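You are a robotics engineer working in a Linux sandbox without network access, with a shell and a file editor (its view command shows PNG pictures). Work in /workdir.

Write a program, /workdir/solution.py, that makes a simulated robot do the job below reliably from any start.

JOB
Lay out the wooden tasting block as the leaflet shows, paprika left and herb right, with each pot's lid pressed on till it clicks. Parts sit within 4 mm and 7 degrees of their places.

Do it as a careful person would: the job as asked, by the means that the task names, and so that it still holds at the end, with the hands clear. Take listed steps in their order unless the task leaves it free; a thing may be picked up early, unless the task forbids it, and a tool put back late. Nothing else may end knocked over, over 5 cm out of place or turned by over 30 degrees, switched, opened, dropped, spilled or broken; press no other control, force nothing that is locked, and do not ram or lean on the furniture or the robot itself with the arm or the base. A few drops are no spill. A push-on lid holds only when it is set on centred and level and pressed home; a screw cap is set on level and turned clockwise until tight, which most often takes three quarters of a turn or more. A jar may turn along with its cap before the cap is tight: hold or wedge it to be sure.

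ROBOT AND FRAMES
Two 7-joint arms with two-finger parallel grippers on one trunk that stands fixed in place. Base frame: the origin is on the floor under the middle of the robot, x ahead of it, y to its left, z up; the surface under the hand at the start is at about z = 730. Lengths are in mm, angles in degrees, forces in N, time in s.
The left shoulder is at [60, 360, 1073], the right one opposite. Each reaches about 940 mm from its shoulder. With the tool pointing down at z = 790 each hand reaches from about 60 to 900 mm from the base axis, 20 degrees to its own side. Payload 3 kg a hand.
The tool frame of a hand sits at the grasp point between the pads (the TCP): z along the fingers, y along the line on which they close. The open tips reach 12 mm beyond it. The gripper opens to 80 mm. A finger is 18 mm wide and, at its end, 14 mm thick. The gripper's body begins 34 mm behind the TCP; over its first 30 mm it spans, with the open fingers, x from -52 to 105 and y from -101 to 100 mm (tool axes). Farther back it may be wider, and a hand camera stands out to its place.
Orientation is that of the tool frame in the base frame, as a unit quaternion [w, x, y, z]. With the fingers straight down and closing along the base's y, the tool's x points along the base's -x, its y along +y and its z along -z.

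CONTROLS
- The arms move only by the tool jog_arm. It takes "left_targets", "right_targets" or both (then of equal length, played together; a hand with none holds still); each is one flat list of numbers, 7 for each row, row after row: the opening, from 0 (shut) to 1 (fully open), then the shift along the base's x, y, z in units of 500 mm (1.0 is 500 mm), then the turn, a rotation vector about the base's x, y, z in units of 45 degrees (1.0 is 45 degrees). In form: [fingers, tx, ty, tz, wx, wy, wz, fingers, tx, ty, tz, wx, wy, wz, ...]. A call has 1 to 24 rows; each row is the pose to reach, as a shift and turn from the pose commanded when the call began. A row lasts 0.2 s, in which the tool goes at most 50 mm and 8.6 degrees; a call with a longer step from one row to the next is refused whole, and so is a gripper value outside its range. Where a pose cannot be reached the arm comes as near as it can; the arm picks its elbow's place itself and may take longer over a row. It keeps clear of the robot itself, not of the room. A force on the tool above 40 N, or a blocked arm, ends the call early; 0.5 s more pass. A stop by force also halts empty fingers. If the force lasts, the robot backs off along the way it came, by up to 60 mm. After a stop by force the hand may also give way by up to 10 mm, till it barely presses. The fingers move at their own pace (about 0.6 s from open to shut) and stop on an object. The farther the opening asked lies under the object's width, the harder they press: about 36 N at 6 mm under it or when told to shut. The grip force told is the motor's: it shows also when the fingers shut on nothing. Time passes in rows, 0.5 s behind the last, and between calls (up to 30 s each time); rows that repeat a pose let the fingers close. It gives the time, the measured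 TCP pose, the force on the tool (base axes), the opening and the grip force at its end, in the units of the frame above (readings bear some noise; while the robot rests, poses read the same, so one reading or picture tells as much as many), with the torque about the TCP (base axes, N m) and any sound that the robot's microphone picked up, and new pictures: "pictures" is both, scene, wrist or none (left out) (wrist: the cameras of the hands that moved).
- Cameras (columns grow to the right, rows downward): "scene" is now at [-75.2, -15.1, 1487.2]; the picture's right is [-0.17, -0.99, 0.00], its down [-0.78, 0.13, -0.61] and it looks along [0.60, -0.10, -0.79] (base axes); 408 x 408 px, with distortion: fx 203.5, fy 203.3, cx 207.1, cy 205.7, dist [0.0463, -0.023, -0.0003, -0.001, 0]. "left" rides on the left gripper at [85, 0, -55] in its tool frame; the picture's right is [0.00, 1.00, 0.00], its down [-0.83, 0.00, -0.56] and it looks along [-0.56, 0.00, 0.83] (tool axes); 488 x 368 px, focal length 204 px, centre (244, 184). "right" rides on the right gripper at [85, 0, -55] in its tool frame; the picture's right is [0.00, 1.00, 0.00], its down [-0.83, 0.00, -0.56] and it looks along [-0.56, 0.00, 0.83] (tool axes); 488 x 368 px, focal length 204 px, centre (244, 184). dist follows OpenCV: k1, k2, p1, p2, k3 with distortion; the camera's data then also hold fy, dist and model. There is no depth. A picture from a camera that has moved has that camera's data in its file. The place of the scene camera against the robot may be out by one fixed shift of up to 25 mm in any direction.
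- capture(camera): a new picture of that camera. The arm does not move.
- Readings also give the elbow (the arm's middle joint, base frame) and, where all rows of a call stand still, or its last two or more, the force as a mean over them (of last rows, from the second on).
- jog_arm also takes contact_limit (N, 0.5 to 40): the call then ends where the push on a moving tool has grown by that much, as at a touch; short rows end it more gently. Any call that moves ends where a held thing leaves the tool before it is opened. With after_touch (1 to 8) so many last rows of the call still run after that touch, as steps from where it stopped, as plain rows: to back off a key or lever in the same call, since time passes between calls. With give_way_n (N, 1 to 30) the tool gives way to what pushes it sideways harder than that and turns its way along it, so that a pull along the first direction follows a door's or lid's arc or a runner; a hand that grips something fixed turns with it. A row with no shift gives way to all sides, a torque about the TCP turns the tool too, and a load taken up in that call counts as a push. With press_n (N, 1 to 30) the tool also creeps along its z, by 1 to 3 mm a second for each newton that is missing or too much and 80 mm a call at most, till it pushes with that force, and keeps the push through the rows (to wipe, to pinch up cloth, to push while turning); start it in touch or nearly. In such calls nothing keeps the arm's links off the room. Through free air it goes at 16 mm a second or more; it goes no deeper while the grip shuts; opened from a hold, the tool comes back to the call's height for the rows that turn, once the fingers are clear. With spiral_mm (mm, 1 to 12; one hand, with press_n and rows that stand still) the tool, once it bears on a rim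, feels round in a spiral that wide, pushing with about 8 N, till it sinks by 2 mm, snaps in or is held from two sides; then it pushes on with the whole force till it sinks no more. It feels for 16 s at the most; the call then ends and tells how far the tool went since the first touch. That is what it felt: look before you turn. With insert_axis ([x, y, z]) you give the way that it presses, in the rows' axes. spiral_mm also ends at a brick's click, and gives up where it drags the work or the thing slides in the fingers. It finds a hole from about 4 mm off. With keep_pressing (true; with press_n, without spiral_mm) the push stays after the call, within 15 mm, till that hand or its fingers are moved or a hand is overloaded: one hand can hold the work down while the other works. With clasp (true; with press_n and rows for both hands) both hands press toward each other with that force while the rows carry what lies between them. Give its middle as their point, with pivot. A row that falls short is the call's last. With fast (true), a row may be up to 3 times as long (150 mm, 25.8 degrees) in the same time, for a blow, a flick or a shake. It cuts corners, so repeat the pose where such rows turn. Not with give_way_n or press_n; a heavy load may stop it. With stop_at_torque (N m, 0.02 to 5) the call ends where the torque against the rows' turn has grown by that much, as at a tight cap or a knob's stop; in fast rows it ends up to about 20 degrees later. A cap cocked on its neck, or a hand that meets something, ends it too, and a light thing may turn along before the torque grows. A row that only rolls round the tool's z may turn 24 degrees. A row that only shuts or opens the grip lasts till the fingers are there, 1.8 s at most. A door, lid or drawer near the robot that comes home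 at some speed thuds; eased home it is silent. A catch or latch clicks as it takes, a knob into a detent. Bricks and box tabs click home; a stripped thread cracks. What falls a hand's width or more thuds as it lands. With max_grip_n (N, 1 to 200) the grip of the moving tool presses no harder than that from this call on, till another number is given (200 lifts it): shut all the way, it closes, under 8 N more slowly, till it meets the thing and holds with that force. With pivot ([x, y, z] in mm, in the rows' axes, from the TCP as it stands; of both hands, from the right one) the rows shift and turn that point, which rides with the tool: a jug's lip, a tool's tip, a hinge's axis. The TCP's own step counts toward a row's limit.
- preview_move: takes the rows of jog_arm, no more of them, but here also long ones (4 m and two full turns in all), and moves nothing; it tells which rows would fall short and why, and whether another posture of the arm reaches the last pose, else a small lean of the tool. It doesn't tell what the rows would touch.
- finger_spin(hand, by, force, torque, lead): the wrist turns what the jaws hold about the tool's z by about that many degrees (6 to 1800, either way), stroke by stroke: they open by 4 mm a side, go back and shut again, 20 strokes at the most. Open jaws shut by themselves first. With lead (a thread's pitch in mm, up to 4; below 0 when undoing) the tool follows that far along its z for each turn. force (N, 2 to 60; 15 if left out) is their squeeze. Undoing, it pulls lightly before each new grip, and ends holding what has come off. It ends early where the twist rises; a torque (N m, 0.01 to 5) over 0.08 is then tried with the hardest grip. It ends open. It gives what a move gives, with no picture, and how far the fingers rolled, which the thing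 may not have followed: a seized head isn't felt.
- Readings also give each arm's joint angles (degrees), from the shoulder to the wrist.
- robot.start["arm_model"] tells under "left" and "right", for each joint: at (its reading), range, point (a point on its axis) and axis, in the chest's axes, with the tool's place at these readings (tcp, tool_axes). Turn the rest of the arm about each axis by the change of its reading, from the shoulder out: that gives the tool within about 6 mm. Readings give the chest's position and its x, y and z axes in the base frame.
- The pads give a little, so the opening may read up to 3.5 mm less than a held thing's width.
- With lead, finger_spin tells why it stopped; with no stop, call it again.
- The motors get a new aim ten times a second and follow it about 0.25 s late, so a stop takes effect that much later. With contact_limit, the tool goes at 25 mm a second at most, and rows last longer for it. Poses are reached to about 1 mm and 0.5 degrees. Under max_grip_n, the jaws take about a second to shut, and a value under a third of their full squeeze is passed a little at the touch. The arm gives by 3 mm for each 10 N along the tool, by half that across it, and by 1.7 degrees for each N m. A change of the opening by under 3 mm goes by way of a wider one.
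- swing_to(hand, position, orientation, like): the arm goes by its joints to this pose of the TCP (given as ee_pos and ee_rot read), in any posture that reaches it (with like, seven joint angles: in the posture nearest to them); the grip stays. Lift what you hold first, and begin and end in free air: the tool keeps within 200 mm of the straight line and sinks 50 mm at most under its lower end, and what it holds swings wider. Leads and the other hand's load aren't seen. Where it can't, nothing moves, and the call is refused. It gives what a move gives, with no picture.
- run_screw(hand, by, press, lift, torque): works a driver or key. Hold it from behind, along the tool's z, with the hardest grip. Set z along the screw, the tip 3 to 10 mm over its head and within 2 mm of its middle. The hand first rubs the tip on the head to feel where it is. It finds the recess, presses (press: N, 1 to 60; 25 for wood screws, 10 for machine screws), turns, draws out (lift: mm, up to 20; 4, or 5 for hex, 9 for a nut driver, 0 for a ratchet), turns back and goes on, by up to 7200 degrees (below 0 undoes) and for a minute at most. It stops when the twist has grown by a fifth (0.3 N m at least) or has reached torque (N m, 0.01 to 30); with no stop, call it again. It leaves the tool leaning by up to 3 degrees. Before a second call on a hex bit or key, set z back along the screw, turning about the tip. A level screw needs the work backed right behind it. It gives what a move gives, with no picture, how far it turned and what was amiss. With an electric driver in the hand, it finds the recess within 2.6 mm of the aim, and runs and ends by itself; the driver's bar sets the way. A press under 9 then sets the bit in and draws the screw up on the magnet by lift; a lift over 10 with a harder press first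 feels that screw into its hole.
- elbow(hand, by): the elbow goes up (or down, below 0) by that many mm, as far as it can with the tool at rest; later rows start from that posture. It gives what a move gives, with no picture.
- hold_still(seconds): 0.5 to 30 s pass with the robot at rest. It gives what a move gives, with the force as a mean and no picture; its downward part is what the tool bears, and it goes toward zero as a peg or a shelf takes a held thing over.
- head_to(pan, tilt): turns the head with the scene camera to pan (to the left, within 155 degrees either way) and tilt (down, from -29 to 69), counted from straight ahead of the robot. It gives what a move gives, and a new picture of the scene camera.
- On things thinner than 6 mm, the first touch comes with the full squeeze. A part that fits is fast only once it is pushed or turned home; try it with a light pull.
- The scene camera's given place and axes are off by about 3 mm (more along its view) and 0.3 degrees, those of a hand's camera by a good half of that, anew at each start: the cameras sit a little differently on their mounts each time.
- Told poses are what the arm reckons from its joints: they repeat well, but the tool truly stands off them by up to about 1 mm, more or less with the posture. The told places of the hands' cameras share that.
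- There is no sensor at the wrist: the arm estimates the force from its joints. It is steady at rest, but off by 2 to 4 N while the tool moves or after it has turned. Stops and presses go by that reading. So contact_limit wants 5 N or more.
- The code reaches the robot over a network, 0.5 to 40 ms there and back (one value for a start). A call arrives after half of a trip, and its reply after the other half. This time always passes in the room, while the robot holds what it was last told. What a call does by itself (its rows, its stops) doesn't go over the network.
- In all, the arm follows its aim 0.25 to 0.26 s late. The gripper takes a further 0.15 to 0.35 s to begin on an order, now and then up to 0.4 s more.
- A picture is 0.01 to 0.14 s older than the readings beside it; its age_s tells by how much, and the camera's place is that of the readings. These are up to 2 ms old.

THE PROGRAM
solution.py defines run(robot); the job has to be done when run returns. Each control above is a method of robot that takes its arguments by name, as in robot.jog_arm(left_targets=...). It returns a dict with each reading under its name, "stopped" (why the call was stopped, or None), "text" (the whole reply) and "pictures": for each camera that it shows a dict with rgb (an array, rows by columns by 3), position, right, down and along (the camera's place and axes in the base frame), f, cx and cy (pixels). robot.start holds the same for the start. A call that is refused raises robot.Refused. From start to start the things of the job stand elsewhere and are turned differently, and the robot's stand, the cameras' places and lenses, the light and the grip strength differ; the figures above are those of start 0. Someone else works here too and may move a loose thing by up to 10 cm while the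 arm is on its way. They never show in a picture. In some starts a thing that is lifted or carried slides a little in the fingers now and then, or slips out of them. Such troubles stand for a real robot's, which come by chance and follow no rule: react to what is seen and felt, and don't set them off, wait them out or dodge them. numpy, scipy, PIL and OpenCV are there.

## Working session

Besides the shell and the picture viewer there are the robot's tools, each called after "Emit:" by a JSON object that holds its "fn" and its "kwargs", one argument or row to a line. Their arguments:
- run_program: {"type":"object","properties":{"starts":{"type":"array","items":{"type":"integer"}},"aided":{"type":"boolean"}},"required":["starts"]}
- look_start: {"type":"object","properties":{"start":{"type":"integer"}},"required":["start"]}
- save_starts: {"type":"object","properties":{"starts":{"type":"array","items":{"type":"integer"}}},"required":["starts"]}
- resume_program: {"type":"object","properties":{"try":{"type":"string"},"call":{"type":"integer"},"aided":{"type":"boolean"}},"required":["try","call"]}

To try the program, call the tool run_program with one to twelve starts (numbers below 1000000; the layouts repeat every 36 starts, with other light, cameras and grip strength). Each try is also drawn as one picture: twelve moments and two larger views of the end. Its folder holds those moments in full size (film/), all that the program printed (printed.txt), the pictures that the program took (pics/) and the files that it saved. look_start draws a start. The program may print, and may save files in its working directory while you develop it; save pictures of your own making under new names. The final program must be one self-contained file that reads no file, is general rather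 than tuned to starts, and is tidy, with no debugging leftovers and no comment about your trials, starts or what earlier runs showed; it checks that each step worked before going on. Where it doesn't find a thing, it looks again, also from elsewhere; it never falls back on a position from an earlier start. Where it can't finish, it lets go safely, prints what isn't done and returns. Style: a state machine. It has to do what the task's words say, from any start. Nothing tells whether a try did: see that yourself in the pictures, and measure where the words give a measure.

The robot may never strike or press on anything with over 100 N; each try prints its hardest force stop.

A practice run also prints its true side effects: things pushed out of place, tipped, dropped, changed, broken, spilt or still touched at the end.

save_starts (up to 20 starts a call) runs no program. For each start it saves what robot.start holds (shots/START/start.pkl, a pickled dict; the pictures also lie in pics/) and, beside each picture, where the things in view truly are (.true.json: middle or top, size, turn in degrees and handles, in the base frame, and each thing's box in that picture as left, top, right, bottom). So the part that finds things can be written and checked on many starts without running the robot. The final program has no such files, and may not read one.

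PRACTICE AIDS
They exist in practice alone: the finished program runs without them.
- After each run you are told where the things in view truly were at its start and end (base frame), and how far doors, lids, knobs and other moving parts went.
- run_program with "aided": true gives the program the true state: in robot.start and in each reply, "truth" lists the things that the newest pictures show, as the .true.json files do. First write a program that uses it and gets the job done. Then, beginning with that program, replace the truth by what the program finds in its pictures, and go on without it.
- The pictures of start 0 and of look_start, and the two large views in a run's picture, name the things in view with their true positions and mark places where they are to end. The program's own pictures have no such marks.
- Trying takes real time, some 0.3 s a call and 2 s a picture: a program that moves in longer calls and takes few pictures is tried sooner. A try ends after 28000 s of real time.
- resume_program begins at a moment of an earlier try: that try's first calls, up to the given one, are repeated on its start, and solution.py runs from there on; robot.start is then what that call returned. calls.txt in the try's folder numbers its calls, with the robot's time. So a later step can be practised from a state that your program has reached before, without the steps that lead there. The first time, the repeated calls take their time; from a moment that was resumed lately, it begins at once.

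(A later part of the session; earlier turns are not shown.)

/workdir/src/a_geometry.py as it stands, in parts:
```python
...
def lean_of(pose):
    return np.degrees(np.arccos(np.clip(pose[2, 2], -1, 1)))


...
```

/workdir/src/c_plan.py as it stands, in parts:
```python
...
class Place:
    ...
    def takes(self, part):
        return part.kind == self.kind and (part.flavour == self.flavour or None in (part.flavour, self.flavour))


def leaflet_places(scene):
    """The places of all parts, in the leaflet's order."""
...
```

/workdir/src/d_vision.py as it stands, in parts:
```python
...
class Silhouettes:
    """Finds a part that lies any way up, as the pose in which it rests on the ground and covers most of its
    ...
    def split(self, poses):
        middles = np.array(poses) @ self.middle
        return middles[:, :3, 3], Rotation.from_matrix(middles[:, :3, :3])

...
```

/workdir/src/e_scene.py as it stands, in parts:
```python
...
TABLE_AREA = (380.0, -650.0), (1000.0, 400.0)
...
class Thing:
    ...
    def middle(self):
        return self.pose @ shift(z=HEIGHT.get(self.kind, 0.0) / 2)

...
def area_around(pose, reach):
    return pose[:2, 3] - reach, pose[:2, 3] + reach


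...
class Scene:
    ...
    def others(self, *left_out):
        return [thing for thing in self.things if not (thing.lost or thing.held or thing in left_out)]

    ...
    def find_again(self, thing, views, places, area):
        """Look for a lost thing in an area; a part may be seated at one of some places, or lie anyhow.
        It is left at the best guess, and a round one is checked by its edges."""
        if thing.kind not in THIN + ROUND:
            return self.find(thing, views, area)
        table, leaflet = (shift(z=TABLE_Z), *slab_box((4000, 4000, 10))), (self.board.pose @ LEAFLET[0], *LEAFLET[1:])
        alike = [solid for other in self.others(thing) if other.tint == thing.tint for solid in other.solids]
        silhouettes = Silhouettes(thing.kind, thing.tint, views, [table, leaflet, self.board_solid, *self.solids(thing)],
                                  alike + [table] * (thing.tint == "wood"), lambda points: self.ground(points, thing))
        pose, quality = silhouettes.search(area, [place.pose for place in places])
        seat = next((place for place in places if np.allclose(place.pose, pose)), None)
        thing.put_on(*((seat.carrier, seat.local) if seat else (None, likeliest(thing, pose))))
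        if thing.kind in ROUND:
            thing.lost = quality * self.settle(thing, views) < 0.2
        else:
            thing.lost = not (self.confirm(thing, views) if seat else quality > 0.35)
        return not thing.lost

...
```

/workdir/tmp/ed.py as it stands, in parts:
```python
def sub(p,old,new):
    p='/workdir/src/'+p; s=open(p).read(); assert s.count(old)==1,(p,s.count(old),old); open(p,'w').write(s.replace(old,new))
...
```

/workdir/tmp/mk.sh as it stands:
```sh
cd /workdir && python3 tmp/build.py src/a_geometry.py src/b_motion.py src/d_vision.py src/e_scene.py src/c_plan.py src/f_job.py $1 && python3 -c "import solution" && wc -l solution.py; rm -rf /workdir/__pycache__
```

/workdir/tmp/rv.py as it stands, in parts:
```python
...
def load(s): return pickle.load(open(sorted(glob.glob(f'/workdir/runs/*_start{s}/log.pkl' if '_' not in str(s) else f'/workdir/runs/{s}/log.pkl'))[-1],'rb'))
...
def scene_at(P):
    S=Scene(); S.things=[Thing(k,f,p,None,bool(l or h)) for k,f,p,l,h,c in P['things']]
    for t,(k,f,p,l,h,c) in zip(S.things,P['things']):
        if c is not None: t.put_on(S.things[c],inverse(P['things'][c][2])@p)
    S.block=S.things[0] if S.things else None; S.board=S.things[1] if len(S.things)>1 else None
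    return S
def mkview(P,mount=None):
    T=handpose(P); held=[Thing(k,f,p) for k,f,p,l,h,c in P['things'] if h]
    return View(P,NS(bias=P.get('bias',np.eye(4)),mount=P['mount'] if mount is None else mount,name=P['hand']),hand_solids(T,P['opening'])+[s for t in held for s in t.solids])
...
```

```bash
cd /workdir; cat src/f_job.py
```

```text
from c_plan import *


# ---------------------------------------------------------------------------------------------- the job

class State(Enum):
    WAKE = auto()
    SURVEY = auto()
    CALIBRATE = auto()
    TAKE_STOCK = auto()
    CHOOSE = auto()
    SEEK = auto()
    APPROACH = auto()
    GRASP = auto()
    CARRY = auto()
    INSERT = auto()
    PRESS_LID = auto()
    DIVERT = auto()
    OFFER = auto()
    TAKE_OVER = auto()
    WITHDRAW = auto()
    RELEASE = auto()
    SET_DOWN = auto()
    INSPECT = auto()
    RECOVER = auto()
    FINISH = auto()
    DONE = auto()


# Rounds of views over the whole table: the hand, and its place and yaw.
SURVEYS = [[("left", (620, 140, 1000), 0), ("right", (620, -130, 1000), 0), ("right", (620, -380, 1000), 0)],
           [("left", (580, 230, 980), -25), ("left", (620, 0, 980), 0), ("right", (620, -250, 980), 0),
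            ("right", (580, -470, 980), 25)],
           [("left", (520, 150, 1040), 10), ("left", (660, 60, 960), -30), ("right", (660, -260, 960), 30),
            ("right", (520, -350, 1040), -10)]]
# Offsets at which a part is tried over its opening, one after the other.
OFFSETS = [(0, 0), (3.5, 3.5), (0, 0), (0, 1.6), (0, -1.6), (1.4, 0), (-1.4, 0), (0, 3.2), (0, -3.2), (2.8, 0), (-2.8, 0)]
MOST_TRIES, MOST_SEARCHES, MOST_SETBACKS = 12, 3, 20


class Job:
    """The state machine. Each state is a method that takes one step, checks it and gives the next state."""

    def __init__(self, robot):
        self.body = Body(robot)
        self.arms = list(self.body.arms.values())
        self.scene = Scene()
        self.views, self.places, self.seats = [], [], []
        self.transfer = self.partner = None
        self.visits, self.searches, self.tries = Counter(), Counter(), Counter()

    def run(self):
        state = State.WAKE
        while state is not State.DONE:
            self.visits[state] += 1
            try:
                state = getattr(self, state.name.lower())()
            except Setback as setback:
                print(f"{state.name}: {setback}")
                state = State.RECOVER if self.visits[State.RECOVER] < MOST_SETBACKS + 5 else State.DONE
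        self.report()

    # ------------------------------------------------------------------------------------------ looking

    def use(self, arm):
        """Only one arm is over the table at a time."""
        for other in self.arms:
            if other is not arm and not other.parked:
                other.travel(other.parking)

    def look(self, arm):
        picture = self.body.call("capture", camera=arm.name)["pictures"][arm.name]
        low, high, fingers = gripper_boxes(arm.opening)
        solids = [(arm.pose, a - 1, b + 1) for a, b in zip(low[:fingers + 1], high[:fingers + 1])]
        return View(picture, arm, solids + (self.held.solids if self.held else []))

    def look_from(self, stations):
        views = []
        for arm, pose in stations:
            self.use(arm)
            arm.travel(pose)
            views.append(self.look(arm))
        return views

    def look_around(self, thing, arm=None):
        """Three views of a thing, from the hand that holds a part, or else from the nearer one."""
        target = thing.middle
        nearer = max(self.arms, key=lambda arm: arm.kinematics.spare_reach(tool_pose(target[:3, 3])) - 60 * arm.parked)
        arm = self.held.carrier if self.held else arm or nearer
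        return self.look_from([(arm, pose) for pose in arm.vantages(target)])

    def look_over_table(self, round_number):
        stations = [(self.body.arms[name], tool_pose(position, yaw, -15))
                    for name, position, yaw in SURVEYS[round_number % len(SURVEYS)]]
        return self.look_from([(arm, pose) for arm, pose in stations if not self.held or arm is self.held.carrier])

    # ------------------------------------------------------------------------------------------ what is where

    @property
    def held(self):
        return next((thing for thing in self.scene.things if thing.held), None)

    def occupant(self, place):
        return next((part for part in self.scene.others() if part.kind == place.kind
                     and part.carrier is place.carrier and distance(part.pose, place.pose) < 4), None)

    def is_done(self, place):
        part = self.occupant(place)
        return part is not None and (part.kind != "lid" or part.clicked)

    def spare_parts(self, place):
        placed = [self.occupant(other) for other in self.places if self.is_done(other)]
        return [part for part in self.scene.others(*placed) if place.takes(part) and self.tries[part] < MOST_TRIES]

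    def vacancies(self, part):
        """The empty places that take a part: those of the leaflet, and the holders' seats."""
        return [place for place in self.places + self.seats if place.takes(part) and not self.occupant(place)]

    def missing(self):
        return [thing for thing in self.scene.things if thing.lost and self.searches[thing] < MOST_SEARCHES]

    # ------------------------------------------------------------------------------------------ getting ready

    def wake(self):
        for arm in self.arms:
            arm.set_opening(80.0)
            arm.unfold()
            arm.travel(arm.parking)
        return State.SURVEY

    def survey(self):
        if self.visits[State.SURVEY] > 2 * len(SURVEYS):
            return State.FINISH
        self.views = self.look_over_table(self.visits[State.SURVEY] - 1)
        return State.CALIBRATE if self.scene.find_block(self.views) else State.SURVEY

    def calibrate(self):
        """Find how each hand's camera sits on its mount, from the block's edges seen from three sides.
        The left arm is then made to agree with the right one on where the block is."""
        block = self.scene.block
        for arm in reversed(self.arms):
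            views = self.look_around(block, arm)
            found = fit(block.looks, block.pose, views, (), ON_LEVEL + MOUNT_PLAY, reaches=(6, 4, 3, 1.5, 1.5))
            if found.support < 0.6:
                return State.SURVEY
            if arm.name == "right":
                block.set_pose(found.pose)
            bias = shift(*(block.pose - found.pose)[:3, 3])
            arm.correct(bias, found.mount)
            self.views = [view.remounted(found.mount, bias) if view.arm is arm else view for view in self.views]
        return State.TAKE_STOCK

    def take_stock(self):
        if not self.scene.take_stock(self.views):
            return State.SURVEY
        self.places = leaflet_places(self.scene)
        self.seats = [Place(part.kind, None, part.carrier, part.local) for part in self.scene.things if part.carrier]
        return State.CHOOSE

    # ------------------------------------------------------------------------------------------ one part

    def choose(self):
        """Plan for the leaflet's first place that is still open, with a part that is astray if there is one."""
        if self.missing():
            return State.SEEK
        for place in self.places:
            ready = place.carrier.carrier is not None if place.kind == "lid" else True
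            if ready and not (self.is_done(place) or place.carrier.lost or self.tries[place] >= MOST_TRIES):
                plans = [plan(self.scene, self.arms, part, place) for part in self.spare_parts(place)]
                plans = [transfer for transfer in plans if transfer.arm]
                if plans:
                    self.transfer = min(plans, key=lambda transfer: (not transfer.part.astray, transfer.cost))
                    self.tries[self.transfer.part] += 2
                    return State.APPROACH
        return State.INSPECT

    def seek(self):
        """Look for a lost thing near where it was, then all over the table, then from close by where it seems to be."""
        thing = self.missing()[0]
        vacancies = self.vacancies(thing)
        earlier = self.views[:3] if self.searches[thing] and thing.kind in THIN + ROUND else []
        self.views = self.look_around(thing)
        if not self.scene.find_again(thing, self.views, vacancies, area_around(thing.pose, 170)):
            self.views = earlier + self.views + self.look_over_table(self.searches[thing])
            self.scene.find_again(thing, self.views, vacancies, TABLE_AREA)
        if thing.astray or thing.lost:
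            self.scene.find_again(thing, self.look_around(thing), vacancies, area_around(thing.middle, 70))
        again = thing.lost or self.visits[State.SEEK] > MOST_SETBACKS
        self.searches[thing] = self.searches[thing] + 1 if again else 0
        return State.SEEK if self.missing() else State.DIVERT if self.held else State.CHOOSE

    def watch(self, arm, goal, height, things):
        """Come down to a height over a goal, measuring some things on the way; tells whether they kept still."""
        poses, views = [thing.pose for thing in things], []
        arm.travel(arm.above(goal()))
        for lower in (False, True):
            if lower:
                arm.go(shift(z=height) @ goal(), 15)
            views.append(self.look(arm))
            for thing, pose in zip(things, poses):
                thing.lost = not self.scene.measure(thing, views)
                if thing.lost or distance(thing.pose, pose) > 6 or (
                        thing.kind not in ROUND and np.linalg.norm(rotation_between(thing.pose, pose)) > 3):
                    return False
        return True

    def approach(self):
        arm, part = self.transfer.arm, self.transfer.part
        self.use(arm)
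        arm.set_opening(self.transfer.grasp.open_to_take)
        anchors = [] if part.astray else [part.carrier if part.kind in THIN else part]
        return State.GRASP if self.watch(arm, lambda: lifted(self.transfer.take, 30), 15, anchors) else State.CHOOSE

    def close_on(self, transfer):
        """Feel the way to a part and close the fingers on it, gently where they meet its edges."""
        arm, part, grasp = transfer.arm, transfer.part, transfer.grasp
        arm.line(transfer.take, 4, contact_limit=8)
        if distance(arm.pose, transfer.take) > grasp.slack:
            raise Setback(f"the fingers did not get round the {part}")
        if not grasp.plain:
            transfer.grasp = replace(grasp, pose=inverse(part.pose) @ arm.pose)
        arm.set_opening(0.0, max_grip_n=15 if grasp.width > GRASP_WIDTH[part.kind] else 200)
        if not transfer.holding:
            raise Setback(f"the fingers did not close on the {part}")
        part.put_on(arm, inverse(transfer.grasp.pose))

    def grasp(self):
        arm, part = self.transfer.arm, self.transfer.part
        part.lost = True
        arm.go(lifted(self.transfer.take, 30), 8)
        self.close_on(self.transfer)
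        part.lost = False
        arm.go(lifted(arm.aim, 25), 8)
        arm.rise(arm.TRAVEL_Z)
        return State.CARRY if self.transfer.grasp.plain else State.OFFER

    def check_hold(self):
        if not self.transfer.holding:
            raise Setback(f"the {self.transfer.part} slipped out")

    def rethink(self, change):
        """A part that has tumbled may lie in the hand turned otherwise than it seemed: take it to be so."""
        part, grasp = self.transfer.part, self.transfer.grasp
        if part.tumbled:
            self.transfer.grasp = replace(grasp, pose=change @ grasp.pose, plain=False)
            part.put_on(self.transfer.arm, inverse(self.transfer.grasp.pose))

    def carry(self):
        arm, place = self.transfer.arm, self.transfer.place
        targets = {"pot": [self.scene.block], "board": []}.get(place.carrier.kind, [place.carrier])
        steady = self.watch(arm, lambda: self.transfer.put, place.depth + 24, targets)
        self.check_hold()
        if not steady:
            return State.SEEK if self.missing() else State.DIVERT
        return State.PRESS_LID if place.carrier.kind == "pot" else State.INSERT

    def insert(self):
        """Lower the part till it bears. It may have slid down in the fingers, so where it bears early, it is
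        tried a little to the side as well: it is in when it goes much deeper than it does on the rim."""
        arm, place = self.transfer.arm, self.transfer.place
        lift, rim = place.depth + 24, 0.0
        for number, offset in enumerate(OFFSETS):
            put = place.pose @ shift(*offset) @ inverse(place.pose) @ self.transfer.put
            arm.go(shift(z=lift) @ put, 6)
            left = arm.touch(put, 8)
            if left < max(9, rim - 11) or not place.depth:
                return State.RELEASE
            rim = max(rim, left)
            lift = rim + 5 + (place.depth if number == 0 else 0)
            arm.go(shift(z=lift) @ put, 5)
        self.tries[place] += 4
        if place.kind == "spoon":
            self.rethink(overturned("spoon"))
        raise Setback(f"the {self.transfer.part} did not go in")

    def press_lid(self):
        """Set the lid on, let it find the rim if it sits high, and press harder and harder till it clicks."""
        arm, put, place, clicks = self.transfer.arm, self.transfer.put, self.transfer.place, self.body.clicks
        arm.go(shift(z=place.depth + 14) @ put, 6)
        left = arm.touch(put, 8)
        if left < -4.5 and self.body.clicks == clicks:
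            place.carrier.lost = True
            raise Setback(f"the {place.carrier} is not there")
        if left > 3 and self.body.clicks == clicks:
            arm.jog([arm.aim] * 2, press_n=18, spiral_mm=4, insert_axis=[0, 0, -1])
        for force in (16, 22, 30):
            if self.body.clicks == clicks:
                arm.touch(arm.pose, force, step=1.0)
        if self.body.clicks == clicks:
            self.tries[place] += 2
            self.rethink(overturned("lid"))
            raise Setback(f"the {self.transfer.part} did not click")
        self.transfer.part.clicked = True
        return State.RELEASE

    def destinations(self):
        """Where the part in hand may go: to its place, else to a holder's seat."""
        places = [self.transfer.place] + [seat for seat in self.vacancies(self.held) if seat in self.seats]
        return [place for place in places if self.tries[place] < MOST_TRIES and not place.carrier.lost]

    def divert(self):
        """Plan anew with a part in the hand."""
        self.check_hold()
        self.tries[self.transfer.place] += 1
        if not self.transfer.grasp.plain:
            return State.OFFER
        transfer = plan_onward([self.transfer], self.destinations(), self.scene.obstacles())
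        if transfer is None:
            return State.SET_DOWN
        self.transfer = transfer
        return State.CARRY

    def offer(self):
        """A part that was picked up as it lay is held up for the other hand."""
        arm = self.transfer.arm
        other = next(other for other in self.arms if other is not arm)
        taking = plan_takeover(self.transfer, other, self.destinations(), self.scene.obstacles())
        if taking is None or self.tries[self.transfer.place] >= MOST_TRIES:
            return State.SET_DOWN
        arm.travel(meeting_pose(self.transfer, taking) @ self.transfer.grasp.pose)
        self.check_hold()
        other.set_opening(taking.grasp.open_to_take)
        other.travel(taking.take @ shift(z=-90))
        self.partner = taking
        return State.TAKE_OVER

    def take_over(self):
        self.partner.arm.go(self.partner.take @ shift(z=-35), 10)
        try:
            self.close_on(self.partner)
        except Setback:
            if self.partner.part.kind == "spoon":
                self.rethink(turn("z", 90))
            raise
        self.transfer, self.partner = self.partner, self.transfer
        return State.WITHDRAW

    def withdraw(self):
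        """Of the two hands that met, the one that is not to keep the part opens and leaves."""
        leaving, self.partner = self.partner, None
        leaving.arm.set_opening(leaving.grasp.open_to_take, max_grip_n=200)
        leaving.arm.go(leaving.arm.aim @ shift(z=-90), 10)
        self.use(self.transfer.arm)
        return State.DIVERT

    def release(self):
        arm, part, place = self.transfer.arm, self.transfer.part, self.transfer.place
        arm.set_opening(self.transfer.grasp.open_to_leave)
        part.put_on(*((place.carrier, place.local) if place.depth else (None, place.pose)))
        arm.go(shift(z=45) @ arm.aim, 10)
        views = [self.look(arm)]
        if place.depth:
            self.scene.measure(place.carrier.carrier or place.carrier, views)
        part.lost = not self.scene.confirm(part, views)
        arm.rise(arm.TRAVEL_Z)
        return State.CHOOSE

    def set_down(self):
        """Lay a part that cannot be put in on a free spot, to be found there and picked up anew."""
        arm, part, grasp = self.transfer.arm, self.transfer.part, self.transfer.grasp
        hanging = replace(self.transfer, grasp=grasp if grasp.plain else replace(grasp, pose=tool_pose((0, 0, 13))))
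        rest = plan_onward([hanging], resting_places(self.scene, [arm], part), self.scene.obstacles())
        if rest is None:
            return State.FINISH
        arm.travel(arm.above(rest.put))
        arm.go(shift(z=75) @ rest.put, 10)
        arm.touch(rest.put, 8, step=4)
        arm.set_opening(grasp.open_to_take, max_grip_n=200)
        part.let_go()
        arm.go(shift(z=45) @ arm.aim, 10)
        return State.CHOOSE

    # ------------------------------------------------------------------------------------------ ending

    def recover(self):
        """After a setback: take the hand out of the way, and carry on from what it holds."""
        if not self.places:
            return State.WAKE if self.visits[State.RECOVER] < 4 else State.FINISH
        if self.partner:
            return State.WITHDRAW
        if self.held and not self.transfer.holding:
            self.held.let_go()
        for arm in self.arms:
            if not self.held and arm.asked_opening == 0:
                arm.set_opening(self.transfer.grasp.open_to_take, max_grip_n=200)
            if arm.aim[2, 3] < arm.TRAVEL_Z - 30:
                arm.go(lifted(arm.aim, 30), 10)
            arm.rise(arm.TRAVEL_Z, 10)
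        if self.visits[State.RECOVER] > MOST_SETBACKS:
            return State.FINISH
        return State.DIVERT if self.held else State.CHOOSE

    def inspect(self):
        """Look the block over from three sides; whatever is not in its place is sought and put there."""
        if self.visits[State.INSPECT] > 3:
            return State.FINISH
        block = self.scene.block
        views = self.look_around(block)
        block.lost = not self.scene.measure(block, views)
        parts = [part for part in map(self.occupant, self.places) if part and not block.lost]
        for part in parts:
            covered = any(other.carrier is part for other in parts)
            part.lost = not (covered or self.scene.confirm(part, views))
        return State.CHOOSE if self.missing() else State.FINISH

    def finish(self):
        """Set down what is still in a hand, and take both hands away."""
        part = self.held
        if part:
            arm = part.carrier
            for _ in range(4):
                if arm.line(shift(z=-65) @ arm.aim, 4, contact_limit=8)["stopped"]:
                    break
            arm.set_opening(self.transfer.grasp.open_to_leave)
            part.let_go()
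        for arm in self.arms:
            if not arm.parked:
                arm.travel(arm.parking)
        return State.DONE

    def report(self):
        undone = Counter(f"{place.flavour} {place.kind}" for place in self.places if not self.is_done(place))
        if not self.places:
            print("Not done: the set was not found complete, so nothing was laid out.")
        elif undone:
            print("Not done:", ", ".join(f"{count} x {name}" for name, count in undone.items()))
        else:
            print("Done: every part is in its place, and both lids clicked.")


def run(robot):
    Job(robot).run()
```

```bash
cd /workdir; cat tmp/dev.py tmp/dropfix.py tmp/g1.py tmp/g3.py tmp/rv.py tmp/ed.py tmp/nn.sh; ls runs | tail -30
```

```text
import pickle, time, traceback
LOG, CALLS, NOTES = [], [], []
CUR = {'state': '', 'job': None}
def note(*a):
    j = CUR['job']
    NOTES.append('%6.1f #%d ' % (j.body.reading['time_s'], len(CALLS)) + ' '.join(str(x) for x in a))
def fmt(p):
    return '(%.1f %.1f %.1f y%.1f l%.1f)' % (*p[:3, 3], yaw_of(p), lean_of(p))
class Proxy:
    def __init__(s, r): s._r = r; s.start = r.start; s.Refused = r.Refused
    def __getattr__(s, n):
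        f = getattr(s._r, n)
        def g(**k):
            r = f(**k); CALLS.append((n, k, {a: b for a, b in r.items() if a not in ('pictures', 'truth')}))
            if n == 'capture':
                P = dict(r['pictures'][k['camera']]); j = CUR['job']
                P['tag'] = CUR['state']; P['truth'] = r.get('truth'); P['t'] = j.body.reading['time_s']; P['call'] = len(CALLS)
                if k['camera'] != 'scene':
                    arm = j.body.arms[k['camera']]
                    P['ee'] = arm.pose[:3, 3]; P['R'] = arm.pose[:3, :3]; P['opening'] = arm.opening; P['hand'] = arm.name; P['mount'] = arm.mount; P['bias'] = arm.bias
                    P['things'] = [(t.kind, t.flavour, t.pose, t.lost, t.held, j.scene.things.index(t.carrier) if t.carrier in j.scene.things else None) for t in j.scene.things]
                LOG.append(P)
            if r.get('heard'): note('  HEARD', r['heard'])
            if r.get('stopped') and 'as much as was asked' not in r['stopped']: note('  STOPPED', r['stopped'])
            return r
        return g
def _wrap_state(name):
    f = getattr(Job, name)
    def g(self):
        t = self.transfer
        CUR['state'] = name + (' %s' % t.part if t and t.part and name not in ('choose', 'inspect', 'seek', 'finish') else '')
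        note(CUR['state'].upper(), 'pic', len(LOG))
        try: r = f(self)
        except Setback as e:
            note('  SETBACK', e); raise
        if name in ('choose', 'divert') and r.name in ('APPROACH', 'CARRY'):
            t = self.transfer
            note('  plan', t.part, t.arm.name, 'cost %.0f' % t.cost, 'tilt %.0f' % tool_angles(t.take)[1], 'from', fmt(t.part.pose), 'to', t.place.carrier, fmt(t.place.pose), 'spin %.0f' % t.spin, '' if t.grasp.plain else 'PINCH w%.0f at %s' % (t.grasp.width, t.grasp.pose[:3, 3].round()))
        if name == 'take_over':
            t = self.transfer; note('  taken', t.arm.name, t.grasp.plain, t.grasp.pose[:3, 3].round(), 'op', t.arm.opening, self.partner.arm.opening, 'F', self.body.reading[t.arm.name + '_wrist_force'])
        if name == 'grasp': note('  held op', self.transfer.arm.opening)
        if name == 'calibrate':
            for a in self.arms: note('  mount', a.name, np.round(a.bias[:3, 3], 1), np.round(a.mount[:3, 3], 2), np.round(rotation_between(np.eye(4), a.mount), 2))
        if name in ('take_stock', 'seek'):
            for t in self.scene.things:
                if name == 'take_stock' and t.carrier is None or t.lost or t.astray: note('   ', t, fmt(t.pose), 'LOST' * bool(t.lost))
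        return r
    setattr(Job, name, g)
for _s in State:
    if _s.name != 'DONE': _wrap_state(_s.name.lower())
_try_at = Scene.try_at
def _ta(self, thing, pose, views):
    r = _try_at(self, thing, pose, views)
    if not CUR['state'].startswith(('survey', 'take_stock')):
        d = inverse(pose) @ r[0].pose
        note('    fit', thing, len(views), 'n%d s%.2f l%.2f d%.2f a%.2f' % (r[0].count, r[0].support, r[0].last_support, r[0].doubt, r[1]), 'move %.1f %.1f %.2f' % (d[0, 3], d[1, 3], yaw_of(d)), fmt(r[0].pose))
    return r
Scene.try_at = _ta
_search = Silhouettes.search
def _ss(self, area, likely):
    r = _search(self, area, likely); note('    silhouette', self.kind, len(self.views), 'q%.2f' % r[1], fmt(r[0]), 'seat' * any(r[0] is p for p in likely)); return r
Silhouettes.search = _ss
_confirm = Scene.confirm
def _cf(self, thing, views):
    r = _confirm(self, thing, views)
    if thing.kind in THIN: note('    confirm', thing, r, '%.2f' % self.share(thing, views))
    return r
Scene.confirm = _cf
_touch = Arm.touch
def _tc(self, goal, force, step=2.5):
    r = _touch(self, goal, force, step); note('    touch', force, 'left %.1f' % r, 'op', self.opening); return r
Arm.touch = _tc
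def run(robot):
    t0 = time.process_time()
    job = Job(Proxy(robot)); CUR['job'] = job
    try: job.run()
    except Exception:
        print(traceback.format_exc()[-900:])
    finally:
        note('END cpu %.0f' % (time.process_time() - t0))
        open('notes.txt', 'w').write('\n'.join(NOTES) + '\n')
        pickle.dump(LOG, open('log.pkl', 'wb')); pickle.dump(CALLS, open('calls.pkl', 'wb'))
_carry = Job.carry
def _dc(self):
    t = self.transfer; arm, part = t.arm, t.part
    if not hasattr(self, 'rng'):
        self.rng = np.random.default_rng(int(abs(self.scene.block.pose[0, 3] * 1000))); self.n = self.rng.integers(EVERY); self.seen = set()
    if part in self.seen: return _carry(self)
    self.seen.add(part); self.n += 1
    if part.kind in KINDS and self.n % EVERY == 0:
        f = self.rng.choice([0, 0, self.rng.uniform(0.1, 0.5), self.rng.uniform(0.5, 1.0)])
        way = arm.route(arm.above(t.put))
        if f: arm.travel(way[int(f * 7.99)][0])
        arm.asked_opening = t.grasp.open_to_take
        d = np.r_[self.rng.normal(0, 8, 2), 10]
        arm.jog([shift(*(d * k)) @ arm.aim for k in (1, 2, 3)])
        note('DROP', part, 'f %.2f' % f, 'pic', len(LOG))
        arm.set_opening(0.0)
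        if self.rng.random() < 0.6: raise Setback('practice drop of the %s' % part)
    return _carry(self)
Job.carry = _dc
EVERY, KINDS = 1, ('pot', 'lid', 'spoon')
# offline: every SEEK for a round part in some runs, against the truth
from rv import *
from multiprocessing import Pool
import re
NAME={('pot','paprika'):'paprika dip pot',('pot','herb'):'herb dip pot',('lid','paprika'):'orange pot lid',('lid','herb'):'green pot lid'}
def cases(pat):
    out=[]
    for d in sorted(glob.glob('/workdir/runs/'+pat)):
        run=d.split('/')[-1]; L=load(run); seen=set()
        for i,P in enumerate(L[:-2]):
            if P['tag']=='seek' and L[i-1]['tag']!='seek':
                lost=[j for j,t in enumerate(P['things']) if t[3]]
                if lost and P['things'][lost[0]][0] in ROUND: out.append((run,i,lost[0]))
    return out
q={}
_s=Silhouettes.search
def ss(self,a,l): r=_s(self,a,l); q['q']=r[1]; q['p']=r[0]; return r
Silhouettes.search=ss
_t=Scene.try_at
def tt(self,*a): r=_t(self,*a); q['s']=r[0].support; return r
Scene.try_at=tt
def one(c):
    q['s']=-1
    run,i,j=c; L=load(run); S=scene_at(L[i]); th=S.things[j]; t0=time.time()
    places=[p for p in leaflet_places(S) if p.takes(th)]; V=[mkview(P) for P in L[i:i+3]]; txt=''
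    ok=S.find_again(th,V,places,area_around(th.pose,170)); n=3
    if not ok and L[i+5]['tag']=='seek':
        txt='(far, q%.2f)'%q['q']; V+=[mkview(P) for P in L[i+3:i+6]]; n=6; ok=S.find_again(th,V,places,TABLE_AREA)
    T=[t for P in L[i:i+n] for t in (P['truth'] or []) if t['name']==NAME[th.kind,th.flavour]]
    e=(np.round(th.middle[:3,3]-T[-1]['centre'],1),T[-1]['centre'],T[-1]['tilt']) if T else th.middle[:3,3].round(1)
    return f"{run}:{i} {th} ok={ok} {txt} q{q['q']:.2f} s{q['s']:.2f} on {th.carrier} lean {lean_of(th.pose):.0f} (raw {lean_of(q['p']):.0f}) {e} {time.time()-t0:.0f}s"
if __name__=='__main__':
    C=sum((cases(p) for p in sys.argv[1:]),[])
    for r in Pool(2).imap(one,C): print(r,flush=True)
# offline: the 29 thin drops against the truth
from d1 import *
from multiprocessing import Pool
q={}
_s=Silhouettes.search
def ss(self,a,l): r=_s(self,a,l); q['q']=r[1]; return r
Silhouettes.search=ss
def one(run):
    out=[]; extra=[]
    for _,i,name,t in drops(run):
        L=load(run); V=[mkview(P) for P in L[i:i+3]]; S=scene_at(L[i]); S.things+=extra
        kind=name.split()[-1]; c=np.array(t['centre']); th=Thing(kind,name.split()[0] if kind!='spoon' else None,shift(*c),lost=True); t0=time.time()
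        ok=S.find_again(th,V,[],(c[:2]-150,c[:2]+150)); extra.append(th); lean=lean_of(th.pose)
        if kind=='cracker' and abs(180-lean-t['tilt'])<abs(lean-t['tilt']): lean=180-lean
        out.append(f"{run[9:]}:{i} {name[-7:]} {ok} q{q['q']:.2f} err {(th.middle[:3,3]-c).round(1)} tilt {t['tilt']} {lean:.0f} yaw {t['yaw']:.0f} {yaw_of(th.pose):.0f}")
    return out
if __name__=='__main__':
    print('\n'.join(sum(Pool(2).map(one,[d.split('/')[-1] for d in sorted(glob.glob('/workdir/runs/019*'))]),[])))
import sys,glob,pickle,time; sys.path[:0]=['/workdir/src','/workdir/tmp']
from f_job import *
from types import SimpleNamespace as NS
from PIL import Image
from functools import lru_cache
np.set_printoptions(precision=2,suppress=True,linewidth=170)
@lru_cache(4)
def load(s): return pickle.load(open(sorted(glob.glob(f'/workdir/runs/*_start{s}/log.pkl' if '_' not in str(s) else f'/workdir/runs/{s}/log.pkl'))[-1],'rb'))
def handpose(P):
    T=shift(*P['ee']); T[:3,:3]=P['R']; return T
def scene_at(P):
    S=Scene(); S.things=[Thing(k,f,p,None,bool(l or h)) for k,f,p,l,h,c in P['things']]
    for t,(k,f,p,l,h,c) in zip(S.things,P['things']):
        if c is not None: t.put_on(S.things[c],inverse(P['things'][c][2])@p)
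    S.block=S.things[0] if S.things else None; S.board=S.things[1] if len(S.things)>1 else None
    return S
def mkview(P,mount=None):
    T=handpose(P); held=[Thing(k,f,p) for k,f,p,l,h,c in P['things'] if h]
    return View(P,NS(bias=P.get('bias',np.eye(4)),mount=P['mount'] if mount is None else mount,name=P['hand']),hand_solids(T,P['opening'])+[s for t in held for s in t.solids])
if 'hand_solids' not in globals():
    def hand_solids(T,op):
        lo,hi,n=gripper_boxes(op); return [(T,a-1,b+1) for a,b in zip(lo[:n+1],hi[:n+1])]
def draw(v,looks,pose,solids,sc=2,reach=1.5,im=None):
    im=cv2.resize(v.rgb.astype(np.uint8),None,fx=sc,fy=sc,interpolation=cv2.INTER_CUBIC) if im is None else np.ascontiguousarray(im[::-1,::-1])
    S=Sighting(looks,pose,[v],solids,reach); m,c=S.peaks()
    for p,o in zip(S.pixels,c&(np.abs(m)<0.8)): cv2.circle(im,tuple(int(round(x)) for x in (p+0.5)*sc-0.5),1,(0,255,255) if o else (255,0,255),-1)
    return np.ascontiguousarray(im[::-1,::-1])
def save(ims,nc):
    while len(ims)%nc: ims.append(ims[0]*0)
    Image.fromarray(np.vstack([np.hstack(ims[i:i+nc]) for i in range(0,len(ims),nc)])).save('/workdir/tmp/v.png')
if __name__=='__main__':
    sc=float(sys.argv[1]); nc=int(sys.argv[2]); ims=[]
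    for a in sys.argv[3:]:
        s,i,*kinds=a.split(':'); P=load(s)[int(i)]; v=mkview(P); S=scene_at(P); im=None
        for t in S.things:
            if t.kind in kinds and not t.lost: im=draw(v,t.looks,t.pose,S.solids(t),sc,im=im)
        if im is None: im=np.ascontiguousarray(cv2.resize(P['rgb'],None,fx=sc,fy=sc,interpolation=cv2.INTER_CUBIC)[::-1,::-1])
        cv2.putText(im,f"{s} {i} {P['tag']}",(5,15),0,0.5,(255,255,0),1); ims.append(im)
    save(ims,nc)
def sub(p,old,new):
    p='/workdir/src/'+p; s=open(p).read(); assert s.count(old)==1,(p,s.count(old),old); open(p,'w').write(s.replace(old,new))
def between(p,a,b,new):
    p='/workdir/src/'+p; s=open(p).read(); i=s.index(a); j=s.index(b,i) if b else len(s); open(p,'w').write(s[:i]+new+s[j:])
#!/bin/sh
# usage: nn.sh run from to
awk -v a=$2 -v b=$3 '$1+0>=a && $1+0<=b' /workdir/runs/$1/notes.txt | grep -v -E "  fit |APPROACH|CHOOSE|RECOVER|RELEASE|confirm .* True|INSERT|CARRY|WITHDRAW|DIVERT|GRASP " | cut -c1-${4:-135}
019_start7
019_start8
020_start237
020_start238
020_start239
020_start240
020_start241
020_start242
020_start243
020_start244
021_start3
021_start8
022_start15
022_start22
022_start4
022_start7
023_start234
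023_start243
023_start245
023_start246
023_start247
023_start248
023_start249
023_start250
023_start251
024_start22
025_start15
025_start22
025_start4
025_start7
```

```bash
cd /workdir; sh tmp/mk.sh tmp/dev.py; grep -n -E "SEEK|silhouette|LOST|DROP" runs/025_start4/notes.txt | sed -n 1,60p | cut -c1-140
```

```text
1956 solution.py
144: 315.4 #211 DROP paprika pot f 0.76 pic 51
147: 318.4 #213 SEEK pic 51
148: 328.2 #219     silhouette pot 3 q0.52 (635.3 -154.6 763.6 y150.2 l7.6) 
173: 386.6 #251 DROP herb pot f 0.19 pic 61
176: 389.4 #253 SEEK pic 61
177: 396.6 #259     silhouette pot 3 q0.33 (924.7 -335.7 742.9 y-54.5 l54.8) 
179: 421.6 #271     silhouette pot 6 q0.31 (922.9 -335.2 740.3 y50.8 l48.0) 
181: 444.6 #278     silhouette pot 3 q0.39 (920.1 -329.6 735.6 y-63.4 l33.4) 
183: 444.6 #278     herb pot (918.0 -334.9 730.1 y-82.5 l35.1) LOST
184: 444.6 #278 SEEK pic 70
185: 461.8 #284     silhouette pot 3 q0.41 (921.8 -331.8 737.5 y83.5 l37.0) 
187: 488.1 #296     silhouette pot 10 q0.41 (923.5 -330.2 739.5 y54.8 l43.2) 
189: 516.0 #303     silhouette pot 3 q0.36 (922.8 -329.9 739.4 y-173.7 l43.1) 
191: 516.0 #303     herb pot (923.8 -332.1 736.5 y102.1 l53.5) LOST
192: 516.0 #303 SEEK pic 80
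193: 531.6 #309     silhouette pot 3 q0.40 (919.0 -333.8 734.7 y83.0 l31.3) 
195: 560.5 #322     silhouette pot 10 q0.37 (922.5 -334.2 739.4 y5.5 l44.3) 
197: 589.7 #329     silhouette pot 3 q0.34 (918.7 -332.8 735.5 y76.6 l32.3) 
199: 589.7 #329     herb pot (917.1 -338.5 732.2 y86.3 l36.5) LOST
207: 614.0 #340 DROP paprika lid f 0.00 pic 92
214: 624.7 #348 SEEK pic 94
215: 631.2 #354     silhouette lid 3 q0.08 (621.3 -170.1 765.7 y46.0 l87.6) 
217: 653.8 #366     silhouette lid 6 q0.67 (765.9 -466.7 746.1 y162.3 l177.8) 
219: 653.8 #366     herb pot (917.1 -338.5 732.2 y86.3 l36.5) LOST
243: 704.6 #397 DROP spoon f 0.00 pic 107
250: 713.0 #405 SEEK pic 109
251: 721.4 #411     silhouette spoon 3 q0.56 (580.5 -33.9 749.3 y-138.3 l96.4) 
252: 732.9 #417     silhouette spoon 3 q0.65 (581.1 -33.0 747.5 y37.1 l94.8) 
254: 732.9 #417     herb pot (917.1 -338.5 732.2 y86.3 l36.5) LOST
264: 770.8 #433 SEEK pic 117
265: 779.0 #440     silhouette spoon 3 q0.61 (490.0 -301.6 740.3 y1.8 l94.7) 
266: 791.3 #446     silhouette spoon 3 q0.61 (489.9 -301.6 740.4 y-178.2 l94.9) 
268: 791.3 #446     herb pot (917.1 -338.5 732.2 y86.3 l36.5) LOST
296: 873.8 #493 DROP spoon f 0.00 pic 130
299: 876.1 #495 SEEK pic 130
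300: 881.7 #501     silhouette spoon 3 q0.62 (593.1 -545.4 751.7 y-175.2 l96.9) 
301: 893.7 #507     silhouette spoon 3 q0.63 (592.3 -547.8 751.4 y-6.3 l99.5) 
303: 893.7 #507     herb pot (917.1 -338.5 732.2 y86.3 l36.5) LOST
```

Emit:
{"fn": "run_program", "kwargs": {
  "starts": [250,263,271]
}}

```text
start 250: the program ran to its end; ended at 595 s after 382 calls; force stops 0; side effects: none; picture: runs/026_start250/film.png
truly, at the start (base frame, mm): tasting block middle [656.0, -119.0, 752.0], turned -36.0 degrees; paprika cracker middle [675.0, -293.0, 777.0], turned -90.0 degrees; paprika cracker middle [675.0, 179.0, 777.0], turned -90.0 degrees; paprika cracker middle [675.0, -349.0, 777.0], turned -90.0 degrees; paprika dip pot middle [876.0, -4.0, 759.0], turned -62.0 degrees; tasting spoon middle [657.0, 73.0, 785.0], turned -90.0 degrees; paprika sign middle [693.0, -394.0, 776.0], turned -90.0 degrees; herb cracker middle [675.0, 207.0, 777.0], turned -90.0 degrees; herb cracker middle [675.0, -321.0, 777.0], turned -90.0 degrees; herb cracker middle [675.0, 151.0, 777.0], turned -90.0 degrees; herb dip pot middle [850.0, -210.0, 759.0], turned -156.0 degrees; tasting spoon middle [657.0, -427.0, 785.0], turned -90.0 degrees; herb sign middle [693.0, 106.0, 776.0], turned -90.0 degrees; orange pot lid middle [765.0, -306.0, 746.0], turned -38.0 degrees; green pot lid middle [794.0, 119.0, 746.0], turned 79.0 degrees; spice jar middle [420.0, -573.0, 1340.0], turned 168.0 degrees
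truly, at the end (base frame, mm): tasting block middle [656.0, -119.0, 752.0], turned -36.0 degrees; paprika cracker middle [659.0, -77.0, 779.0], turned -36.0 degrees; paprika cracker middle [617.0, -47.0, 779.0], turned -36.0 degrees; paprika cracker middle [637.0, -62.0, 779.0], turned -36.0 degrees; paprika dip pot middle [598.0, -122.0, 765.0], turned 112.0 degrees; tasting spoon middle [550.0, -88.0, 787.0], turned -36.0 degrees; paprika sign middle [589.0, -27.0, 778.0], turned -36.0 degrees; herb cracker middle [695.0, -103.0, 779.0], turned -36.0 degrees; herb cracker middle [716.0, -118.0, 779.0], turned -36.0 degrees; herb cracker middle [737.0, -134.0, 779.0], turned -36.0 degrees; herb dip pot middle [670.0, -176.0, 765.0], turned -120.0 degrees; tasting spoon middle [718.0, -208.0, 787.0], turned -36.0 degrees; herb sign middle [763.0, -155.0, 778.0], turned -36.0 degrees; orange pot lid middle [598.0, -122.0, 783.0], turned 3.0 degrees; green pot lid middle [670.0, -176.0, 783.0], turned 102.0 degrees; slotted holder middle [675.0, -360.0, 750.0], turned -90.0 degrees
Done: every part is in its place, and both lids clicked.

start 263: the program ran to its end; ended at 622 s after 390 calls; force stops 0; side effects: none; picture: runs/026_start263/film.png
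truly, at the start (base frame, mm): tasting block middle [677.0, -67.0, 752.0], turned -87.0 degrees; paprika cracker middle [725.0, 229.0, 777.0], turned -90.0 degrees; paprika cracker middle [725.0, -299.0, 777.0], turned -90.0 degrees; paprika dip pot middle [928.0, 160.0, 759.0], turned -102.0 degrees; tasting spoon middle [707.0, 123.0, 785.0], turned -90.0 degrees; paprika sign middle [743.0, -344.0, 776.0], turned -90.0 degrees; herb cracker middle [725.0, 257.0, 777.0], turned -90.0 degrees; herb cracker middle [725.0, -271.0, 777.0], turned -90.0 degrees; herb cracker middle [725.0, 201.0, 777.0], turned -90.0 degrees; herb dip pot middle [912.0, -272.0, 759.0], turned 7.0 degrees; tasting spoon middle [707.0, -377.0, 785.0], turned -90.0 degrees; herb sign middle [743.0, 156.0, 776.0], turned -90.0 degrees; orange pot lid middle [900.0, -403.0, 746.0], turned 144.0 degrees; green pot lid middle [838.0, 251.0, 746.0], turned 61.0 degrees; slotted holder middle [725.0, 190.0, 750.0], turned -90.0 degrees; spice jar middle [273.0, -522.0, 1340.0], turned -177.0 degrees
truly, at the end (base frame, mm): tasting block middle [677.0, -67.0, 752.0], turned -87.0 degrees; paprika cracker middle [711.0, -43.0, 779.0], turned -88.0 degrees; paprika cracker middle [710.0, 9.0, 779.0], turned -87.0 degrees; paprika cracker middle [710.0, -17.0, 779.0], turned -88.0 degrees; paprika dip pot middle [638.0, -22.0, 765.0], turned -57.0 degrees; tasting spoon middle [635.0, 35.0, 787.0], turned -88.0 degrees; paprika sign middle [707.0, 42.0, 778.0], turned -88.0 degrees; herb cracker middle [714.0, -112.0, 779.0], turned -88.0 degrees; herb cracker middle [713.0, -85.0, 780.0], turned -87.0 degrees; herb cracker middle [715.0, -138.0, 779.0], turned -88.0 degrees; herb dip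 pot middle [641.0, -112.0, 765.0], turned 39.0 degrees; tasting spoon middle [643.0, -173.0, 787.0], turned -88.0 degrees; herb sign middle [718.0, -172.0, 778.0], turned -88.0 degrees; orange pot lid middle [638.0, -22.0, 783.0], turned 178.0 degrees; green pot lid middle [641.0, -112.0, 783.0], turned 60.0 degrees; slotted holder middle [725.0, -310.0, 750.0], turned -90.0 degrees
Done: every part is in its place, and both lids clicked.

start 271: the program ran to its end; ended at 503 s after 343 calls; force stops 0; side effects: none; picture: runs/026_start271/film.png
truly, at the start (base frame, mm): tasting block middle [645.0, -212.0, 752.0], turned -112.0 degrees; paprika cracker middle [675.0, -393.0, 777.0], turned -90.0 degrees; paprika cracker middle [675.0, 79.0, 777.0], turned -90.0 degrees; paprika cracker middle [675.0, -449.0, 777.0], turned -90.0 degrees; paprika dip pot middle [812.0, -111.0, 759.0], turned 8.0 degrees; tasting spoon middle [657.0, -27.0, 785.0], turned -90.0 degrees; paprika sign middle [693.0, -494.0, 776.0], turned -90.0 degrees; herb cracker middle [675.0, 107.0, 777.0], turned -90.0 degrees; herb cracker middle [675.0, -421.0, 777.0], turned -90.0 degrees; herb cracker middle [675.0, 51.0, 777.0], turned -90.0 degrees; herb dip pot middle [833.0, -417.0, 759.0], turned 59.0 degrees; tasting spoon middle [657.0, -527.0, 785.0], turned -90.0 degrees; herb sign middle [693.0, 6.0, 776.0], turned -90.0 degrees; orange pot lid middle [791.0, -553.0, 746.0], turned 8.0 degrees; green pot lid middle [841.0, 65.0, 746.0], turned 150.0 degrees; slotted holder middle [675.0, 40.0, 750.0], turned -90.0 degrees
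truly, at the end (base frame, mm): tasting block middle [645.0, -212.0, 752.0], turned -112.0 degrees; paprika cracker middle [685.0, -205.0, 779.0], turned -113.0 degrees; paprika cracker middle [705.0, -157.0, 779.0], turned -112.0 degrees; paprika cracker middle [695.0, -182.0, 779.0], turned -112.0 degrees; paprika dip pot middle [627.0, -157.0, 765.0], turned 11.0 degrees; tasting spoon middle [649.0, -102.0, 787.0], turned -112.0 degrees; paprika sign middle [718.0, -126.0, 778.0], turned -113.0 degrees; herb cracker middle [668.0, -246.0, 779.0], turned -112.0 degrees; herb cracker middle [658.0, -270.0, 779.0], turned -113.0 degrees; herb cracker middle [649.0, -294.0, 779.0], turned -112.0 degrees; herb dip pot middle [592.0, -239.0, 765.0], turned -134.0 degrees; tasting spoon middle [569.0, -294.0, 787.0], turned -113.0 degrees; herb sign middle [635.0, -325.0, 778.0], turned -112.0 degrees; orange pot lid middle [627.0, -157.0, 783.0], turned -2.0 degrees; green pot lid middle [592.0, -239.0, 783.0], turned 138.0 degrees; slotted holder middle [675.0, -460.0, 750.0], turned -90.0 degrees
Done: every part is in its place, and both lids clicked.
```

```bash
cd /workdir; grep -n -E "SEEK|silhouette|LOST|DROP" runs/025_start22/notes.txt | grep -A14 -B3 "93[0-9]\.[0-9] -31" | sed -n 1,24p | cut -c1-140; python3 tmp/rv.py 1.0 3 025_start4:61 025_start4:62 025_start4:63 025_start4:67 025_start4:68 025_start4:69
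```

```text
286: 718.4 #443 DROP spoon f 0.00 pic 106
293: 728.3 #451 SEEK pic 108
294: 735.4 #457     silhouette spoon 3 q0.16 (595.2 -323.1 755.1 y-66.2 l71.1) 
295: 753.9 #468     silhouette spoon 6 q0.64 (938.0 -316.2 729.4 y-112.4 l8.4) 
296: 769.5 #475     silhouette spoon 3 q0.85 (933.8 -312.0 731.9 y101.7 l13.2) 
305: 790.4 #486 SEEK pic 119
306: 799.4 #493     silhouette spoon 3 q0.84 (933.8 -309.7 731.9 y99.0 l13.7) 
307: 811.3 #499     silhouette spoon 3 q0.84 (933.8 -314.8 732.0 y-72.0 l13.3) 
316: 830.8 #510 SEEK pic 127
317: 839.3 #517     silhouette spoon 3 q0.85 (934.7 -312.8 732.0 y84.7 l12.0) 
318: 850.8 #523     silhouette spoon 3 q0.84 (933.9 -310.0 732.0 y-83.4 l13.4) 
327: 871.2 #534 SEEK pic 135
328: 879.4 #541     silhouette spoon 3 q0.84 (933.8 -349.9 732.0 y77.6 l14.4) 
329: 891.7 #547     silhouette spoon 3 q0.85 (934.2 -354.8 731.9 y-93.8 l14.5) 
338: 912.5 #559 SEEK pic 143
339: 920.1 #566     silhouette spoon 3 q0.85 (934.2 -356.0 732.0 y-77.2 l14.1) 
340: 931.9 #572     silhouette spoon 3 q0.84 (934.4 -351.4 732.0 y-81.8 l12.5) 
349: 952.2 #583 SEEK pic 151
350: 960.7 #590     silhouette spoon 3 q0.84 (934.4 -353.1 732.0 y-76.8 l13.4) 
351: 973.0 #596     silhouette spoon 3 q0.84 (934.3 -350.7 732.0 y-96.3 l13.6) 
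361: 993.2 #607 DROP spoon f 0.00 pic 159
364: 995.4 #609 SEEK pic 159
365:1002.0 #615     silhouette spoon 3 q0.75 (659.8 -38.2 755.7 y91.3 l2.1) 
366:1013.6 #621     silhouette spoon 3 q0.74 (659.2 -37.7 754.8 y93.8 l1.6) 
```

View /workdir/tmp/v.png

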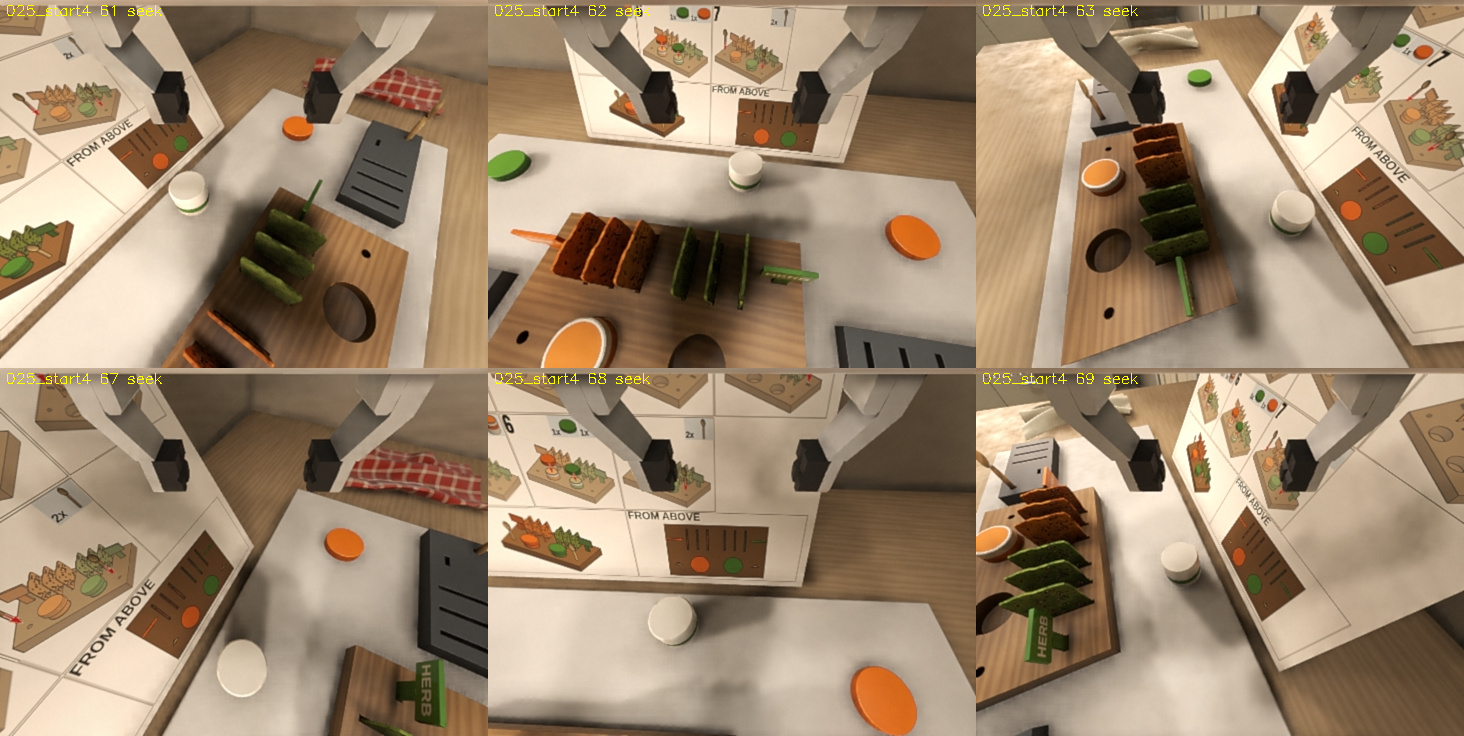

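```bash
cd /workdir/tmp; python3 - <<'E'
from ed import *
sub('e_scene.py','''        alike = [solid for other in self.others(thing) if other.tint == thing.tint for solid in other.solids]
        silhouettes''','''        alike = [leaflet] + [solid for other in self.others(thing) if other.tint == thing.tint for solid in other.solids]
        silhouettes''')
E
cat > g4.py <<'E'
# offline: find_again for the first lost thing at run:index with n views, near or far
from rv import *
from multiprocessing import Pool
q={}
_s=Silhouettes.search
def ss(self,a,l): r=_s(self,a,l); q['q']=r[1]; q['p']=r[0]; return r
Silhouettes.search=ss
def one(a):
    run,i,n,area=a.split(':'); i=int(i); L=load(run); S=scene_at(L[i]); th=[t for t in S.things if t.lost][-1 if 'L' in area else 0]; t0=time.time()
    places=[p for p in leaflet_places(S) if p.takes(th)]; V=[mkview(P) for P in L[i:i+int(n)]]
    ok=S.find_again(th,V,places,TABLE_AREA if 'far' in area else area_around(th.pose,170))
    return f"{a} {th} ok={ok} q{q['q']:.2f} mid {th.middle[:3,3].round(1)} lean {lean_of(th.pose):.0f} {time.time()-t0:.0f}s"
if __name__=='__main__':
    for r in Pool(2).imap(one,sys.argv[1:]): print(r,flush=True)
E
python3 g4.py 025_start4:61:3:near 025_start4:61:6:far 025_start22:108:3:near 025_start22:108:6:far; python3 rv.py 1.0 3 025_start22:108 025_start22:109 025_start22:110 025_start22:111 025_start22:112 025_start22:113
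```

```text
025_start4:61:3:near herb pot ok=False q0.08 mid [ 809.9 -276.7  726.8] lean 92 9s
025_start4:61:6:far herb pot ok=False q0.06 mid [796.2  71.5 737.3] lean 2 16s
025_start22:108:3:near spoon ok=False q0.16 mid [ 556.9 -329.   768.3] lean 71 3s
025_start22:108:6:far spoon ok=True q0.51 mid [ 603.  -542.5  750. ] lean 115 6s
```

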